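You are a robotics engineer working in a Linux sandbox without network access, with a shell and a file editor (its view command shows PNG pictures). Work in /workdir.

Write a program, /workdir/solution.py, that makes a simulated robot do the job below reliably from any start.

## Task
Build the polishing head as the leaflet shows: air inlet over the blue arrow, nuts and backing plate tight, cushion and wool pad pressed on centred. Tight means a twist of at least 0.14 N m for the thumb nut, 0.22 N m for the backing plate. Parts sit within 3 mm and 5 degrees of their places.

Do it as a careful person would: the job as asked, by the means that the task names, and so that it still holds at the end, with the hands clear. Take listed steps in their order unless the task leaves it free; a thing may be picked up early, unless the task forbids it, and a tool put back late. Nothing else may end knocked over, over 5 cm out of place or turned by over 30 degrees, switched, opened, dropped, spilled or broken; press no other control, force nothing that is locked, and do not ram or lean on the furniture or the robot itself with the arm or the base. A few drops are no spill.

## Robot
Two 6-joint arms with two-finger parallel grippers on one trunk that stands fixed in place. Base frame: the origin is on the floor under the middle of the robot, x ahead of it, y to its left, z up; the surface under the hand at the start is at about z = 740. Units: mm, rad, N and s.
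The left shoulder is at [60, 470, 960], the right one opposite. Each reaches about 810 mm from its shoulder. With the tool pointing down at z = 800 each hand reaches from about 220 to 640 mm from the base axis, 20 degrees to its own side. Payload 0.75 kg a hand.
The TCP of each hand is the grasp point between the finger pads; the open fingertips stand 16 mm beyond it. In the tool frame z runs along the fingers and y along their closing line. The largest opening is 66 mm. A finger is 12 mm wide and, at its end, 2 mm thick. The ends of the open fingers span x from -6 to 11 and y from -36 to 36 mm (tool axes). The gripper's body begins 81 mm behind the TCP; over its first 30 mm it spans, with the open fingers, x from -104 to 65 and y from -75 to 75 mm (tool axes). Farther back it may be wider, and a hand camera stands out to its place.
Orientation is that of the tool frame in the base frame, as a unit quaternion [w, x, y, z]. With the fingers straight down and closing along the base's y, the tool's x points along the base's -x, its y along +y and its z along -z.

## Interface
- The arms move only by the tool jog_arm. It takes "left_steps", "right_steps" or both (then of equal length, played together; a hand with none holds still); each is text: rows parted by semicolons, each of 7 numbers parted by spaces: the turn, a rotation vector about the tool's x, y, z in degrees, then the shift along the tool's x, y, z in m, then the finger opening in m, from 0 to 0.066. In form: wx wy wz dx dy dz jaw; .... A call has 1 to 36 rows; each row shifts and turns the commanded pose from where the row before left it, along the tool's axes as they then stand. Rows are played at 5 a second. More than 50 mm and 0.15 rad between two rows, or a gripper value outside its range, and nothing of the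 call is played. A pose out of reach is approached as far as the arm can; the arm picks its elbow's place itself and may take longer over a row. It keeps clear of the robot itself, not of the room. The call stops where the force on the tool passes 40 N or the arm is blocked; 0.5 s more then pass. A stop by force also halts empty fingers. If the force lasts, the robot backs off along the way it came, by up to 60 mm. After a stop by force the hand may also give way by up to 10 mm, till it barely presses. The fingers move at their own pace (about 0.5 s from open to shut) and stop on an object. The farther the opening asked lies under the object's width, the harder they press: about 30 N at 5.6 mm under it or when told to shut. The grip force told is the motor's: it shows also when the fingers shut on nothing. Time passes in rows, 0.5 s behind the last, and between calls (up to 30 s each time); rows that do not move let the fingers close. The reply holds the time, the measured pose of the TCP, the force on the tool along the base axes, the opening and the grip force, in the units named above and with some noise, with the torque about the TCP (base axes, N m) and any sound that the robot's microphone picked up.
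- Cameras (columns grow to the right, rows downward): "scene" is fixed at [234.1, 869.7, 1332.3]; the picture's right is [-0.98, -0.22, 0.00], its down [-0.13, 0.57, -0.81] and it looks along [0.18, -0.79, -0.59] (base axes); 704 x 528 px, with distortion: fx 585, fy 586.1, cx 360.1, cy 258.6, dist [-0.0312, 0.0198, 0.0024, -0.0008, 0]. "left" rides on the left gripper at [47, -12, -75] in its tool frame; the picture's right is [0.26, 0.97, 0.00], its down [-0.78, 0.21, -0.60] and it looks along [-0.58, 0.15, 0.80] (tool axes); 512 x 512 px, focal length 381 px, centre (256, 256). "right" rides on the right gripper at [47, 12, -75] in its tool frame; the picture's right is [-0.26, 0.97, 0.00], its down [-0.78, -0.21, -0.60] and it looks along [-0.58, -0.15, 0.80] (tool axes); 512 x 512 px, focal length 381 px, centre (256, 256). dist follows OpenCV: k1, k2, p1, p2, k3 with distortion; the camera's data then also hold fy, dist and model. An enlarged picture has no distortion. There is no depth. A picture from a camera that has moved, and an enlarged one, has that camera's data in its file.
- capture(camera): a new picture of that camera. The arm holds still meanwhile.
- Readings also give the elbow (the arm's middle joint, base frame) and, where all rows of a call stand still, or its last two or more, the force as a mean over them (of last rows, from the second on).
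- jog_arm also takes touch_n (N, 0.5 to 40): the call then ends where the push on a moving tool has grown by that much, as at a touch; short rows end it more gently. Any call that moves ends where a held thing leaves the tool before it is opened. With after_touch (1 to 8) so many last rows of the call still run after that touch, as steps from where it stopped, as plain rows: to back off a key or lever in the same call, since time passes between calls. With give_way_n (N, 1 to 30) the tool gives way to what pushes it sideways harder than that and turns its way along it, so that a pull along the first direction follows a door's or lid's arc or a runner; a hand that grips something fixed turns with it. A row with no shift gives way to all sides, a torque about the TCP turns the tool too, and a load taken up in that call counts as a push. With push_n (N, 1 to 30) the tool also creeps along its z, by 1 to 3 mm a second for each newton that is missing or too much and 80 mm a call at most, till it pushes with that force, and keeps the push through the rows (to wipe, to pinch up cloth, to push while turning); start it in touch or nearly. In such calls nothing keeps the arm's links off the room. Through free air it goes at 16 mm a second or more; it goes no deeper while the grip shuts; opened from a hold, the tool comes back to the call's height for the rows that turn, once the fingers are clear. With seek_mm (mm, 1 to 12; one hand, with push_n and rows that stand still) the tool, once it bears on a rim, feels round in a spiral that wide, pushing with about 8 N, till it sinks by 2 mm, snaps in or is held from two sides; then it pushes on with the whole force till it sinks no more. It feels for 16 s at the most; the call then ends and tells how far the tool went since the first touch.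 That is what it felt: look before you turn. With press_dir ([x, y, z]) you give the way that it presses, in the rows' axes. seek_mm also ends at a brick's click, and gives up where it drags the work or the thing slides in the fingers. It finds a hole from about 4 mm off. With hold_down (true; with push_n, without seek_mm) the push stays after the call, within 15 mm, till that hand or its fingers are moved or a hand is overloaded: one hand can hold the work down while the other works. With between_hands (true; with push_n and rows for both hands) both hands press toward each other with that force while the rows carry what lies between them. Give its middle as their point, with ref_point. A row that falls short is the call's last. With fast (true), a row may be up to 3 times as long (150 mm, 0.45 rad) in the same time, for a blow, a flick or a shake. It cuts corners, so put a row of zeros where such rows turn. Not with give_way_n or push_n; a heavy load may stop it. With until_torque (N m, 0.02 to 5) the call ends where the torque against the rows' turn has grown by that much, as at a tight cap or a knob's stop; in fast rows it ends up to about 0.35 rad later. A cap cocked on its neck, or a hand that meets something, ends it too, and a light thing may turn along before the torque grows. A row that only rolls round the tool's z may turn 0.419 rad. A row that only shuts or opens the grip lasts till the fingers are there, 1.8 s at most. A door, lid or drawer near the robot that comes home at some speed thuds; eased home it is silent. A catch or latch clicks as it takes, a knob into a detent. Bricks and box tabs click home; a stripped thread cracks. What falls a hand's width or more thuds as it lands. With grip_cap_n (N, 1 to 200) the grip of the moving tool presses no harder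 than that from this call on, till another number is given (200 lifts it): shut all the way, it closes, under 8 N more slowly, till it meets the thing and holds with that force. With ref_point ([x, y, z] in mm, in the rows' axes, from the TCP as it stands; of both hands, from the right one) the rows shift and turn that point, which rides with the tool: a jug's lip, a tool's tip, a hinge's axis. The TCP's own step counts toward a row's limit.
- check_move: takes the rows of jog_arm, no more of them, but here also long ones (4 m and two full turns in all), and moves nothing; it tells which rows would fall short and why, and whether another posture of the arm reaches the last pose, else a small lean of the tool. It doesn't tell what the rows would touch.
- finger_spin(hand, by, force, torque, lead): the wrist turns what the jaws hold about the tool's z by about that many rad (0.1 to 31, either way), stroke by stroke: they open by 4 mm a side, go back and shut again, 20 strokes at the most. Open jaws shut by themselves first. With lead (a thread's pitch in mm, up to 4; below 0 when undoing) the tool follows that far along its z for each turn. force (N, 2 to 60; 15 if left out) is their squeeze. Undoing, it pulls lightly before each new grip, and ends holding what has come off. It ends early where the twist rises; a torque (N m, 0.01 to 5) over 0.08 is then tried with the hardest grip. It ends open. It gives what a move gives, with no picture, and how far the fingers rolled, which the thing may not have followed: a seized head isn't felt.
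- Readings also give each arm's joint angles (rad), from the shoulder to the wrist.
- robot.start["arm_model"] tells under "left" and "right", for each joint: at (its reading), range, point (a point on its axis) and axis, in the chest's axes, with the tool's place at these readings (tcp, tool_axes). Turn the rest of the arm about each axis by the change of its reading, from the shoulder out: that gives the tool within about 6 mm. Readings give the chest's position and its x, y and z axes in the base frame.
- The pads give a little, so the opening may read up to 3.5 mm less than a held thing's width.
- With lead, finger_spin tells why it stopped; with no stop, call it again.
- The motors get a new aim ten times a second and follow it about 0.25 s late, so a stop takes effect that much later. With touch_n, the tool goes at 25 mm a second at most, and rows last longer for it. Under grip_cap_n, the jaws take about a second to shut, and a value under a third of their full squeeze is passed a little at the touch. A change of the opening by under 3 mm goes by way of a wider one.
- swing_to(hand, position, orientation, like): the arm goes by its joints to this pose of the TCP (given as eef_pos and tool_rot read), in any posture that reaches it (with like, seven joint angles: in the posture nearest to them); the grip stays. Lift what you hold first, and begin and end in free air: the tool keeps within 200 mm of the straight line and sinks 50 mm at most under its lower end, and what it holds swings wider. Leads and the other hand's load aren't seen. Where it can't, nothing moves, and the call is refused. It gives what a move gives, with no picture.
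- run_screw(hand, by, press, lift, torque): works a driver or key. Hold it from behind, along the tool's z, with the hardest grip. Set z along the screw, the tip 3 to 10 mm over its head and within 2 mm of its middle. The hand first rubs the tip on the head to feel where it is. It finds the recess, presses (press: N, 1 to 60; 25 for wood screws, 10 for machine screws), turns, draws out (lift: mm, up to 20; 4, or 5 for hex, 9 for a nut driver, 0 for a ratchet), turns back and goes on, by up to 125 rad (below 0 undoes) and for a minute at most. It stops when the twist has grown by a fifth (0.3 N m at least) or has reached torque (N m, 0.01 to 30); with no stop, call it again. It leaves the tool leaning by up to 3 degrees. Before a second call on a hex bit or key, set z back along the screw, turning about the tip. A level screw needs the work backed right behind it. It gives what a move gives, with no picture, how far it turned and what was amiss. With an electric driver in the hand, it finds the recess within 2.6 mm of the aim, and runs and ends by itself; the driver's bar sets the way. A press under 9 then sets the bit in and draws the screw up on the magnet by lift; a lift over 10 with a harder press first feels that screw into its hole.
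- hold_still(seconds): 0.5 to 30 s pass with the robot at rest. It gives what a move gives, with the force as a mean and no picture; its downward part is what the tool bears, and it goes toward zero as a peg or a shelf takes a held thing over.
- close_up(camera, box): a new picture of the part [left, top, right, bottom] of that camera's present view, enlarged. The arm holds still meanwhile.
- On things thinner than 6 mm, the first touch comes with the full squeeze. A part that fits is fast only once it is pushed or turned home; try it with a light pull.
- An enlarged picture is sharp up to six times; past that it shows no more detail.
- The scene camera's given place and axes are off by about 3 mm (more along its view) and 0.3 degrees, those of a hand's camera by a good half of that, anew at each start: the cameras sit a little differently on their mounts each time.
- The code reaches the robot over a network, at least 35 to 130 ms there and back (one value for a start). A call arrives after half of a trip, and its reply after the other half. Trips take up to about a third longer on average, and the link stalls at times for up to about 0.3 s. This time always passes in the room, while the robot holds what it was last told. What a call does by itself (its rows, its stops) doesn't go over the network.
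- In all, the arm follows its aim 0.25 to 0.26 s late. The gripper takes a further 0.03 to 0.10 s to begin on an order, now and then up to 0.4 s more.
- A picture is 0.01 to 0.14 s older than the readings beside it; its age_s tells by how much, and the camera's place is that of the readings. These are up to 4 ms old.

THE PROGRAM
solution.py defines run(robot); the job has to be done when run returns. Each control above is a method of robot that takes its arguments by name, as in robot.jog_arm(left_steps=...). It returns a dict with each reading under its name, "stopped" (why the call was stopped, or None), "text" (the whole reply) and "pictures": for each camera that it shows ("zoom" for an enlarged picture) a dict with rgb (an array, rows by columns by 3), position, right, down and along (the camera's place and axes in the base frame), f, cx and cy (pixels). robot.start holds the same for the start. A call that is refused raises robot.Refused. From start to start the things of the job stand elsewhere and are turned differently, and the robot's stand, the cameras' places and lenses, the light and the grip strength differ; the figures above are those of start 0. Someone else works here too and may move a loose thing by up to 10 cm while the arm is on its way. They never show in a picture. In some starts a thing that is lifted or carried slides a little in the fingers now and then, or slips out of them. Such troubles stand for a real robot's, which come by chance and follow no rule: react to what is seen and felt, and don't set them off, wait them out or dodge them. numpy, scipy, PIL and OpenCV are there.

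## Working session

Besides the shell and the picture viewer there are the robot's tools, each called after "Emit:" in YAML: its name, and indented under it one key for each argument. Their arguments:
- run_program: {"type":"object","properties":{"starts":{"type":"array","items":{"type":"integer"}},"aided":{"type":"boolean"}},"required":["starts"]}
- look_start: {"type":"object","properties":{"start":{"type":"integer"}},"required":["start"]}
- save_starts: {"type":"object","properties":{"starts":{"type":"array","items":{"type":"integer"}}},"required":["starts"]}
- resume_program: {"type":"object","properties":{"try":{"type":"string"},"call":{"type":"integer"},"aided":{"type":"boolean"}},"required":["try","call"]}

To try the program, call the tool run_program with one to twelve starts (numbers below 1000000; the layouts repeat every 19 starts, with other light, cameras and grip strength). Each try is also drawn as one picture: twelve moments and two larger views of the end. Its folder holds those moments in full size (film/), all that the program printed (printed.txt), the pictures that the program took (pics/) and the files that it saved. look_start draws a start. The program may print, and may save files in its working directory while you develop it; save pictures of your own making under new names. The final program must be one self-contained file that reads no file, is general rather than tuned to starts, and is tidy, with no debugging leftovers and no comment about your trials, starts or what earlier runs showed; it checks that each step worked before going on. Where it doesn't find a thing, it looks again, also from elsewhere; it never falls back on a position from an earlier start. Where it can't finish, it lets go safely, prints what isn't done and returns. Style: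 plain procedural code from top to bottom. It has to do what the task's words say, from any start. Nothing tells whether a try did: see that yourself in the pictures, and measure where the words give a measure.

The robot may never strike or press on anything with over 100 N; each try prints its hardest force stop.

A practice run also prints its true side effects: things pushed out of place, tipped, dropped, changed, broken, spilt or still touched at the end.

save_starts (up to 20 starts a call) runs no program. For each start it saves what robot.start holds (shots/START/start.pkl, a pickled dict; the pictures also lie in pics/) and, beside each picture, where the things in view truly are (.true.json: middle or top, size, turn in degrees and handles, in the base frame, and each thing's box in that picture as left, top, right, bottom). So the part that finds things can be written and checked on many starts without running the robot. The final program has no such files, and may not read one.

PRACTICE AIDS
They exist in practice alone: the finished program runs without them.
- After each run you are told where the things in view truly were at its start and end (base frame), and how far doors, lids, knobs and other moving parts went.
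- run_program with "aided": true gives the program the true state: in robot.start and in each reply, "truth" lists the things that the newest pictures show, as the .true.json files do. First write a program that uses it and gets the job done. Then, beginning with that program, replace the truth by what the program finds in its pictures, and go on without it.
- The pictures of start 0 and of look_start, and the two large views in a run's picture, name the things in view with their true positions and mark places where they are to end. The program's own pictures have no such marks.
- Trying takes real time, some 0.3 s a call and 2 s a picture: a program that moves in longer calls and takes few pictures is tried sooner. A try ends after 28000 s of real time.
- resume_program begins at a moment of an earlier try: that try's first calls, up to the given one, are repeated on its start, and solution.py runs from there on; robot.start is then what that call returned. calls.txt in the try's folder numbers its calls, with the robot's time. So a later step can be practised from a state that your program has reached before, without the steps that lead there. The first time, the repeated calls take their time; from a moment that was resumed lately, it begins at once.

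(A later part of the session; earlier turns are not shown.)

Emit:
run_program:
  starts: [60,61,62,63,64,65,66,67,68,69,70,71]
  aided: true

```text
start 60: the program ran to its end; ended at 1061 s after 860 calls; force stops 0; side effects: none; picture: runs/048_start60/film.png
truly, at the start (base frame, mm): air motor middle [626.0, 87.0, 788.0], turned 156.0 degrees; clamp flange middle [377.0, 371.0, 749.0], turned 93.0 degrees; splash guard middle [741.0, 380.0, 748.0], turned 34.0 degrees; thumb nut middle [456.0, -220.0, 747.0], turned 58.0 degrees; thumb nut middle [391.0, 292.0, 747.0], turned -108.0 degrees; thumb nut middle [298.0, -46.0, 747.0], turned -2.0 degrees; backing plate middle [608.0, 282.0, 755.0], turned 94.0 degrees; foam cushion middle [522.0, -67.0, 746.0], turned -112.0 degrees; small wool pad middle [538.0, -182.0, 749.0], turned 85.0 degrees; mounting flange middle [490.0, 120.0, 786.0], turned -90.0 degrees
truly, at the end (base frame, mm): air motor middle [376.0, -67.0, 788.0], turned -45.0 degrees; clamp flange middle [413.0, 135.0, 752.0], turned 49.0 degrees; splash guard middle [351.0, 91.0, 748.0], turned -88.0 degrees; thumb nut middle [456.0, -220.0, 747.0], turned 58.0 degrees; thumb nut middle [391.0, 292.0, 747.0], turned -108.0 degrees; thumb nut middle [354.0, -101.0, 747.0], turned 39.0 degrees; backing plate middle [287.0, 75.0, 755.0], turned 2.0 degrees; foam cushion middle [363.0, 18.0, 746.0], turned -132.0 degrees; small wool pad middle [272.0, 22.0, 749.0], turned 163.0 degrees
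Gave up, as dev stop. Not done: put on the motor, put on the clamp, put on the nut, run a nut down, tighten a nut, put on the guard, put on the plate, run the plate down, tighten the plate, press on the cushion, press on the pad.

start 61: the program ran to its end; ended at 1265 s after 1064 calls; force stops 1, the hardest at 40 N; side effects: none; picture: runs/048_start61/film.png
truly, at the start (base frame, mm): air motor middle [346.0, 194.0, 788.0], turned 13.0 degrees; clamp flange middle [421.0, 434.0, 749.0], turned -58.0 degrees; splash guard middle [611.0, 218.0, 748.0], turned -133.0 degrees; thumb nut middle [381.0, 115.0, 747.0], turned -173.0 degrees; thumb nut middle [567.0, 81.0, 747.0], turned -134.0 degrees; thumb nut middle [431.0, -15.0, 747.0], turned -107.0 degrees; backing plate middle [545.0, 339.0, 755.0], turned -9.0 degrees; foam cushion middle [573.0, 3.0, 746.0], turned 57.0 degrees; small wool pad middle [472.0, -115.0, 749.0], turned 2.0 degrees; mounting flange middle [490.0, 170.0, 786.0], turned -90.0 degrees; leaflet middle [774.0, 162.0, 873.0], turned -91.0 degrees
truly, at the end (base frame, mm): air motor middle [445.0, -236.0, 788.0], turned 110.0 degrees; clamp flange middle [291.0, -107.0, 749.0], turned -44.0 degrees; splash guard middle [313.0, 5.0, 748.0], turned -173.0 degrees; thumb nut middle [321.0, 190.0, 747.0], turned -146.0 degrees; thumb nut middle [567.0, 81.0, 747.0], turned -134.0 degrees; thumb nut middle [361.0, 89.0, 747.0], turned 59.0 degrees; backing plate middle [198.0, 296.0, 758.0], turned -179.0 degrees; foam cushion middle [573.0, 3.0, 746.0], turned 57.0 degrees; small wool pad middle [383.0, -54.0, 749.0], turned 15.0 degrees; test amplifier middle [555.0, -885.0, 790.0], turned -90.0 degrees
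Setback: the right arm was stopped: stopped in row 5 (right hand): the held thing left the tool; the commanded pose is now the measured one
Setback: the cushion is not where it was
Setback: the left arm was stopped: stopped in row 11 (left hand): the force on the tool passed its limit at 40 N (the readings are from after the stop); the commanded pose is now the measured one
Setback: the left arm was stopped: stopped in row 15 (left hand): the held thing left the tool; the commanded pose is now the measured one
Gave up, as dev stop. Not done: put on the motor, put on the clamp, put on the nut, run a nut down, tighten a nut, put on the guard, put on the plate, run the plate down, tighten the plate, press on the cushion, press on the pad.

start 62: the program ran to its end; ended at 1492 s after 1359 calls; force stops 3, the hardest at 54 N; side effects: none; picture: runs/048_start62/film.png
truly, at the start (base frame, mm): air motor middle [300.0, 241.0, 788.0], turned 54.0 degrees; clamp flange middle [313.0, 72.0, 749.0], turned -138.0 degrees; splash guard middle [457.0, 356.0, 748.0], turned -54.0 degrees; thumb nut middle [522.0, -140.0, 747.0], turned 135.0 degrees; thumb nut middle [568.0, -79.0, 747.0], turned 174.0 degrees; thumb nut middle [528.0, -93.0, 747.0], turned 30.0 degrees; backing plate middle [590.0, -204.0, 755.0], turned 122.0 degrees; foam cushion middle [480.0, -454.0, 746.0], turned -87.0 degrees; small wool pad middle [380.0, -105.0, 749.0], turned 113.0 degrees; mounting flange middle [490.0, 20.0, 786.0], turned -90.0 degrees
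truly, at the end (base frame, mm): air motor middle [433.0, 190.0, 788.0], turned -121.0 degrees; clamp flange middle [313.0, 72.0, 749.0], turned -138.0 degrees; splash guard middle [457.0, 356.0, 748.0], turned -54.0 degrees; thumb nut middle [313.0, -8.0, 747.0], turned 75.0 degrees; thumb nut middle [340.0, -87.0, 747.0], turned 85.0 degrees; thumb nut middle [528.0, -93.0, 747.0], turned 30.0 degrees; backing plate middle [438.0, -175.0, 755.0], turned 19.0 degrees; foam cushion middle [329.0, -176.0, 746.0], turned -38.0 degrees; small wool pad middle [380.0, -105.0, 749.0], turned 113.0 degrees
Setback: the guard is not where it was
Setback: the fingers landed on something
Setback: the right arm was stopped: stopped in row 12 (right hand): the force on the tool passed its limit at 54 N (the readings are from after the stop); the commanded pose is now the measured one
Setback: the right arm was stopped: stopped in row 15 (right hand): the force on the tool passed its limit at 40 N (the readings are from after the stop); the commanded pose is now the measured one
Setback: the fingers landed on something
Setback: the fingers landed on something
Gave up, as dev stop. Not done: put on the motor, put on the clamp, put on the nut, run a nut down, tighten a nut, put on the guard, put on the plate, run the plate down, tighten the plate, press on the cushion, press on the pad.

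start 63: the program ran to its end; ended at 1250 s after 999 calls; force stops 0; side effects: none; picture: runs/048_start63/film.png
truly, at the start (base frame, mm): air motor middle [602.0, 255.0, 788.0], turned -121.0 degrees; clamp flange middle [454.0, 395.0, 749.0], turned -85.0 degrees; splash guard middle [338.0, 227.0, 748.0], turned 103.0 degrees; thumb nut middle [455.0, -68.0, 747.0], turned 22.0 degrees; thumb nut middle [344.0, 52.0, 747.0], turned -140.0 degrees; thumb nut middle [379.0, -137.0, 747.0], turned 65.0 degrees; backing plate middle [540.0, -252.0, 755.0], turned 19.0 degrees; foam cushion middle [613.0, 9.0, 746.0], turned -7.0 degrees; small wool pad middle [518.0, -167.0, 749.0], turned -76.0 degrees; mounting flange middle [490.0, 120.0, 786.0], turned -90.0 degrees
truly, at the end (base frame, mm): air motor middle [386.0, -243.0, 788.0], turned 107.0 degrees; clamp flange middle [345.0, -44.0, 755.0], turned -63.0 degrees; splash guard middle [384.0, 238.0, 748.0], turned 93.0 degrees; thumb nut middle [455.0, -68.0, 747.0], turned 22.0 degrees; thumb nut middle [316.0, -7.0, 747.0], turned -121.0 degrees; thumb nut middle [301.0, 212.0, 747.0], turned 126.0 degrees; backing plate middle [282.0, -73.0, 755.0], turned -124.0 degrees; foam cushion middle [331.0, 64.0, 746.0], turned -97.0 degrees; small wool pad middle [518.0, -167.0, 749.0], turned -76.0 degrees; mounting flange middle [490.0, 120.0, 786.0], turned -90.0 degrees
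Setback: the guard is not where it was
Setback: the fingers landed on something
Setback: the fingers landed on something
Gave up, as dev stop. Not done: put on the motor, put on the clamp, put on the nut, run a nut down, tighten a nut, put on the guard, put on the plate, run the plate down, tighten the plate, press on the cushion, press on the pad.

start 64: the program ran to its end; ended at 1250 s after 1081 calls; force stops 2, the hardest at 59 N; side effects: none; picture: runs/048_start64/film.png
truly, at the start (base frame, mm): air motor middle [440.0, 247.0, 788.0], turned 129.0 degrees; clamp flange middle [457.0, 417.0, 749.0], turned 75.0 degrees; splash guard middle [578.0, 407.0, 748.0], turned 177.0 degrees; thumb nut middle [310.0, 237.0, 747.0], turned 85.0 degrees; thumb nut middle [522.0, -54.0, 747.0], turned -7.0 degrees; thumb nut middle [588.0, -19.0, 747.0], turned 50.0 degrees; backing plate middle [401.0, -34.0, 755.0], turned -35.0 degrees; foam cushion middle [618.0, 55.0, 746.0], turned 177.0 degrees; small wool pad middle [567.0, -179.0, 749.0], turned 89.0 degrees; mounting flange middle [490.0, 120.0, 786.0], turned -90.0 degrees
truly, at the end (base frame, mm): air motor middle [430.0, -184.0, 788.0], turned -47.0 degrees; clamp flange middle [369.0, 29.0, 749.0], turned 114.0 degrees; splash guard middle [338.0, -25.0, 748.0], turned 142.0 degrees; thumb nut middle [310.0, 237.0, 747.0], turned 85.0 degrees; thumb nut middle [237.0, 42.0, 747.0], turned -42.0 degrees; thumb nut middle [588.0, -19.0, 747.0], turned 50.0 degrees; backing plate middle [313.0, -92.0, 758.0], turned -5.0 degrees; foam cushion middle [336.0, 90.0, 746.0], turned 86.0 degrees; small wool pad middle [319.0, -121.0, 764.0], turned 112.0 degrees
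Setback: the right arm was stopped: stopped in row 27 (right hand): the force on the tool passed its limit at 40 N (the readings are from after the stop); the commanded pose is now the measured one
Setback: the plate is not where it was
Setback: the plate is not where it was
Setback: the plate is not where it was
Setback: the nut is not where it was
Setback: the right arm was stopped: stopped in row 4 (right hand): the force on the tool passed its limit at 59 N (the readings are from after the stop); the commanded pose is now the measured one
Gave up, as dev stop. Not done: put on the motor, put on the clamp, put on the nut, run a nut down, tighten a nut, put on the guard, put on the plate, run the plate down, tighten the plate, press on the cushion, press on the pad.

start 65: the program ran to its end; ended at 1094 s after 901 calls; force stops 1, the hardest at 53 N; side effects: none; picture: runs/048_start65/film.png
truly, at the start (base frame, mm): air motor middle [590.0, -59.0, 788.0], turned 145.0 degrees; clamp flange middle [663.0, 388.0, 749.0], turned -121.0 degrees; splash guard middle [345.0, 72.0, 748.0], turned 84.0 degrees; thumb nut middle [484.0, -111.0, 747.0], turned -125.0 degrees; thumb nut middle [493.0, -180.0, 747.0], turned 84.0 degrees; thumb nut middle [628.0, -203.0, 747.0], turned -68.0 degrees; backing plate middle [534.0, 209.0, 755.0], turned 155.0 degrees; foam cushion middle [405.0, -37.0, 746.0], turned -15.0 degrees; small wool pad middle [303.0, -102.0, 749.0], turned 108.0 degrees; mounting flange middle [490.0, 70.0, 786.0], turned -90.0 degrees; leaflet middle [772.0, -23.0, 873.0], turned -94.0 degrees
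truly, at the end (base frame, mm): air motor middle [387.0, 231.0, 788.0], turned 69.0 degrees; clamp flange middle [302.0, -131.0, 755.0], turned -134.0 degrees; splash guard middle [326.0, 102.0, 748.0], turned 61.0 degrees; thumb nut middle [316.0, 0.0, 747.0], turned -89.0 degrees; thumb nut middle [493.0, -180.0, 747.0], turned 84.0 degrees; thumb nut middle [628.0, -203.0, 747.0], turned -68.0 degrees; backing plate middle [534.0, 209.0, 755.0], turned 155.0 degrees; foam cushion middle [405.0, -37.0, 746.0], turned -15.0 degrees; small wool pad middle [318.0, -56.0, 749.0], turned 111.0 degrees
Setback: the fingers landed on something
Setback: the fingers landed on something
Setback: the nut is not where it was
Setback: the nut is not where it was
Setback: the cushion is not where it was
Setback: the right arm was stopped: stopped in row 6 (right hand): the force on the tool passed its limit at 53 N (the readings are from after the stop); the commanded pose is now the measured one
Gave up, as dev stop. Not done: put on the motor, put on the clamp, put on the nut, run a nut down, tighten a nut, put on the guard, put on the plate, run the plate down, tighten the plate, press on the cushion, press on the pad.

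start 66: the program ran to its end; ended at 788 s after 621 calls; force stops 0; side effects: none; picture: runs/048_start66/film.png
truly, at the start (base frame, mm): air motor middle [415.0, 348.0, 788.0], turned 6.0 degrees; clamp flange middle [609.0, 176.0, 749.0], turned -176.0 degrees; splash guard middle [525.0, 309.0, 748.0], turned -98.0 degrees; thumb nut middle [608.0, 76.0, 747.0], turned 101.0 degrees; thumb nut middle [397.0, -28.0, 747.0], turned -63.0 degrees; thumb nut middle [507.0, 241.0, 747.0], turned -43.0 degrees; backing plate middle [475.0, -18.0, 755.0], turned -83.0 degrees; foam cushion middle [615.0, -127.0, 746.0], turned -58.0 degrees; small wool pad middle [505.0, -224.0, 749.0], turned -53.0 degrees; mounting flange middle [490.0, 120.0, 786.0], turned -90.0 degrees
truly, at the end (base frame, mm): air motor middle [230.0, -36.0, 761.0], turned 175.0 degrees; clamp flange middle [609.0, 176.0, 749.0], turned -176.0 degrees; splash guard middle [525.0, 309.0, 748.0], turned -98.0 degrees; thumb nut middle [608.0, 76.0, 747.0], turned 101.0 degrees; thumb nut middle [397.0, -28.0, 747.0], turned -63.0 degrees; thumb nut middle [507.0, 241.0, 747.0], turned -43.0 degrees; backing plate middle [344.0, 74.0, 758.0], turned -37.0 degrees; foam cushion middle [615.0, -127.0, 746.0], turned -58.0 degrees; small wool pad middle [505.0, -224.0, 749.0], turned -53.0 degrees
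Setback: the fingers landed on something
Setback: the fingers landed on something
Setback: the fingers landed on something
Setback: the fingers landed on something
Setback: the fingers landed on something
Setback: the fingers landed on something
Setback: the fingers landed on something
Setback: the fingers landed on something
Setback: the fingers landed on something
Setback: the fingers landed on something
Setback: the fingers landed on something
Setback: the fingers landed on something
Setback: the cushion is not where it was
Setback: the cushion is not where it was
Setback: the pad is not where it was
Setback: the pad is not where it was
Setback: the fingers landed on something
Setback: the fingers landed on something
Gave up, as dev stop. Not done: put on the motor, put on the clamp, put on the nut, run a nut down, tighten a nut, put on the guard, put on the plate, run the plate down, tighten the plate, press on the cushion, press on the pad.

start 67: the program ran to its end; ended at 1197 s after 1053 calls; force stops 1, the hardest at 48 N; side effects: none; picture: runs/048_start67/film.png
truly, at the start (base frame, mm): air motor middle [342.0, 68.0, 788.0], turned -136.0 degrees; clamp flange middle [544.0, 322.0, 749.0], turned 176.0 degrees; splash guard middle [430.0, 280.0, 748.0], turned 116.0 degrees; thumb nut middle [512.0, -84.0, 747.0], turned 8.0 degrees; thumb nut middle [562.0, 205.0, 747.0], turned -48.0 degrees; thumb nut middle [380.0, -189.0, 747.0], turned -68.0 degrees; backing plate middle [514.0, 4.0, 755.0], turned 75.0 degrees; foam cushion middle [506.0, -230.0, 746.0], turned -116.0 degrees; small wool pad middle [440.0, -102.0, 749.0], turned -165.0 degrees; mounting flange middle [490.0, 120.0, 786.0], turned -90.0 degrees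; leaflet middle [780.0, 204.0, 873.0], turned -82.0 degrees
truly, at the end (base frame, mm): air motor middle [320.0, -129.0, 788.0], turned -43.0 degrees; clamp flange middle [544.0, 322.0, 749.0], turned 176.0 degrees; splash guard middle [351.0, 159.0, 748.0], turned 85.0 degrees; thumb nut middle [349.0, 80.0, 747.0], turned -95.0 degrees; thumb nut middle [562.0, 205.0, 747.0], turned -48.0 degrees; thumb nut middle [444.0, -242.0, 750.0], turned 29.0 degrees; backing plate middle [279.0, 18.0, 755.0], turned -114.0 degrees; foam cushion middle [403.0, 30.0, 746.0], turned -85.0 degrees; small wool pad middle [399.0, -46.0, 749.0], turned -155.0 degrees; calculator middle [770.0, 870.0, 750.0], turned -102.0 degrees; oil can middle [825.0, 580.0, 833.0], turned -80.0 degrees
Setback: the guard is not where it was
Setback: the left arm was stopped: stopped in row 9 (left hand): the force on the tool passed its limit at 48 N (the readings are from after the stop); the commanded pose is now the measured one
Setback: the nut is not where it was
Setback: the fingers landed on something
Setback: the fingers landed on something
Gave up, as dev stop. Not done: put on the motor, put on the clamp, put on the nut, run a nut down, tighten a nut, put on the guard, put on the plate, run the plate down, tighten the plate, press on the cushion, press on the pad.

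start 68: the program ran to its end; ended at 972 s after 784 calls; force stops 1, the hardest at 41 N; side effects: none; picture: runs/048_start68/film.png
truly, at the start (base frame, mm): air motor middle [361.0, 54.0, 788.0], turned 17.0 degrees; clamp flange middle [605.0, 258.0, 749.0], turned 160.0 degrees; splash guard middle [342.0, 224.0, 748.0], turned -47.0 degrees; thumb nut middle [538.0, -64.0, 747.0], turned 84.0 degrees; thumb nut middle [556.0, 167.0, 747.0], turned -83.0 degrees; thumb nut middle [590.0, 74.0, 747.0], turned -61.0 degrees; backing plate middle [618.0, 141.0, 755.0], turned 146.0 degrees; foam cushion middle [430.0, -125.0, 746.0], turned 175.0 degrees; small wool pad middle [561.0, -181.0, 749.0], turned 26.0 degrees; mounting flange middle [490.0, 70.0, 786.0], turned -90.0 degrees
truly, at the end (base frame, mm): air motor middle [322.0, 112.0, 761.0], turned 142.0 degrees; clamp flange middle [452.0, 215.0, 749.0], turned 144.0 degrees; splash guard middle [342.0, 224.0, 748.0], turned -47.0 degrees; thumb nut middle [538.0, -64.0, 747.0], turned 84.0 degrees; thumb nut middle [352.0, -13.0, 750.0], turned -82.0 degrees; thumb nut middle [590.0, 74.0, 747.0], turned -61.0 degrees; backing plate middle [618.0, 141.0, 755.0], turned 146.0 degrees; foam cushion middle [314.0, -37.0, 746.0], turned 81.0 degrees; small wool pad middle [323.0, 8.0, 756.0], turned -35.0 degrees
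Setback: the left arm was stopped: stopped in row 5 (left hand): the held thing left the tool; the commanded pose is now the measured one
Setback: the left arm was stopped: stopped in row 5 (left hand): the held thing left the tool; the commanded pose is now the measured one
Setback: the left arm was stopped: stopped in row 5 (left hand): the held thing left the tool; the commanded pose is now the measured one
Setback: the guard is not where it was
Setback: the guard is not where it was
Setback: the plate is not where it was
Setback: the plate is not where it was
Setback: the nut is not where it was
Setback: the nut is not where it was
Setback: the left arm was stopped: stopped in row 36 (left hand): the force on the tool passed its limit at 41 N (the readings are from after the stop); the commanded pose is now the measured one
Gave up, as dev stop. Not done: put on the motor, put on the clamp, put on the nut, run a nut down, tighten a nut, put on the guard, put on the plate, run the plate down, tighten the plate, press on the cushion, press on the pad.

start 69: the program ran to its end; ended at 1312 s after 1113 calls; force stops 0; side effects: none; picture: runs/048_start69/film.png
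truly, at the start (base frame, mm): air motor middle [333.0, 81.0, 788.0], turned -42.0 degrees; clamp flange middle [666.0, 339.0, 749.0], turned -150.0 degrees; splash guard middle [355.0, 404.0, 748.0], turned -145.0 degrees; thumb nut middle [363.0, 5.0, 747.0], turned 129.0 degrees; thumb nut middle [440.0, -97.0, 747.0], turned 71.0 degrees; thumb nut middle [405.0, -178.0, 747.0], turned 74.0 degrees; backing plate middle [504.0, 213.0, 755.0], turned 168.0 degrees; foam cushion middle [629.0, 105.0, 746.0], turned 160.0 degrees; small wool pad middle [562.0, -169.0, 749.0], turned -99.0 degrees; mounting flange middle [490.0, 70.0, 786.0], turned -90.0 degrees
truly, at the end (base frame, mm): air motor middle [372.0, 249.0, 788.0], turned -128.0 degrees; clamp flange middle [666.0, 339.0, 749.0], turned -150.0 degrees; splash guard middle [350.0, 128.0, 748.0], turned 151.0 degrees; thumb nut middle [344.0, 114.0, 753.0], turned 158.0 degrees; thumb nut middle [404.0, -42.0, 750.0], turned 11.0 degrees; thumb nut middle [405.0, -178.0, 747.0], turned 74.0 degrees; backing plate middle [288.0, -9.0, 755.0], turned -84.0 degrees; foam cushion middle [298.0, -68.0, 746.0], turned 161.0 degrees; small wool pad middle [386.0, -110.0, 749.0], turned -79.0 degrees
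Setback: the fingers landed on something
Setback: the fingers landed on something
Gave up, as dev stop. Not done: put on the motor, put on the clamp, put on the nut, run a nut down, tighten a nut, put on the guard, put on the plate, run the plate down, tighten the plate, press on the cushion, press on the pad.

start 70: the program ran to its end; ended at 995 s after 829 calls; force stops 0; side effects: none; picture: runs/048_start70/film.png
truly, at the start (base frame, mm): air motor middle [425.0, 283.0, 788.0], turned 91.0 degrees; clamp flange middle [549.0, 404.0, 749.0], turned -23.0 degrees; splash guard middle [553.0, 254.0, 748.0], turned -134.0 degrees; thumb nut middle [658.0, -145.0, 747.0], turned -26.0 degrees; thumb nut middle [385.0, -157.0, 747.0], turned -148.0 degrees; thumb nut middle [514.0, -246.0, 747.0], turned 1.0 degrees; backing plate middle [454.0, 202.0, 755.0], turned 159.0 degrees; foam cushion middle [519.0, -126.0, 746.0], turned 70.0 degrees; small wool pad middle [515.0, -384.0, 749.0], turned 8.0 degrees; mounting flange middle [490.0, 20.0, 786.0], turned -90.0 degrees
truly, at the end (base frame, mm): air motor middle [382.0, -233.0, 788.0], turned 141.0 degrees; clamp flange middle [473.0, 236.0, 749.0], turned -48.0 degrees; splash guard middle [334.0, -26.0, 748.0], turned -173.0 degrees; thumb nut middle [652.0, -149.0, 747.0], turned -34.0 degrees; thumb nut middle [296.0, -144.0, 747.0], turned 72.0 degrees; thumb nut middle [514.0, -246.0, 747.0], turned 1.0 degrees; backing plate middle [446.0, 137.0, 755.0], turned 129.0 degrees; foam cushion middle [508.0, -125.0, 746.0], turned 66.0 degrees; small wool pad middle [341.0, 99.0, 749.0], turned 48.0 degrees
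Setback: the fingers landed on something
Setback: the fingers landed on something
Setback: the fingers landed on something
Setback: the fingers landed on something
Setback: the fingers landed on something
Setback: the fingers landed on something
Setback: the cushion is not where it was
Gave up, as dev stop. Not done: put on the motor, put on the clamp, put on the nut, run a nut down, tighten a nut, put on the guard, put on the plate, run the plate down, tighten the plate, press on the cushion, press on the pad.

start 71: the program ran to its end; ended at 1338 s after 1117 calls; force stops 1, the hardest at 40 N; side effects: none; picture: runs/048_start71/film.png
truly, at the start (base frame, mm): air motor middle [355.0, 127.0, 788.0], turned 169.0 degrees; clamp flange middle [427.0, 315.0, 749.0], turned -34.0 degrees; splash guard middle [593.0, 197.0, 748.0], turned 115.0 degrees; thumb nut middle [380.0, -31.0, 747.0], turned -80.0 degrees; thumb nut middle [570.0, -93.0, 747.0], turned 14.0 degrees; thumb nut middle [573.0, -39.0, 747.0], turned 148.0 degrees; backing plate middle [551.0, -184.0, 755.0], turned 60.0 degrees; foam cushion middle [448.0, -328.0, 746.0], turned 177.0 degrees; small wool pad middle [612.0, -284.0, 749.0], turned 167.0 degrees; mounting flange middle [490.0, 70.0, 786.0], turned -90.0 degrees
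truly, at the end (base frame, mm): air motor middle [326.0, 177.0, 788.0], turned 60.0 degrees; clamp flange middle [427.0, 315.0, 749.0], turned -34.0 degrees; splash guard middle [320.0, 60.0, 748.0], turned 89.0 degrees; thumb nut middle [380.0, -31.0, 747.0], turned -80.0 degrees; thumb nut middle [432.0, -187.0, 747.0], turned 81.0 degrees; thumb nut middle [357.0, 5.0, 747.0], turned 113.0 degrees; backing plate middle [221.0, -161.0, 755.0], turned -139.0 degrees; foam cushion middle [448.0, -328.0, 746.0], turned 177.0 degrees; small wool pad middle [329.0, -51.0, 749.0], turned -153.0 degrees
Setback: the cushion is not where it was
Setback: the cushion is not where it was
Setback: the right arm was stopped: stopped in row 12 (right hand): the force on the tool passed its limit at 40 N (the readings are from after the stop); the commanded pose is now the measured one
Setback: the fingers landed on something
Setback: the fingers landed on something
Gave up, as dev stop. Not done: put on the motor, put on the clamp, put on the nut, run a nut down, tighten a nut, put on the guard, put on the plate, run the plate down, tighten the plate, press on the cushion, press on the pad.
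```

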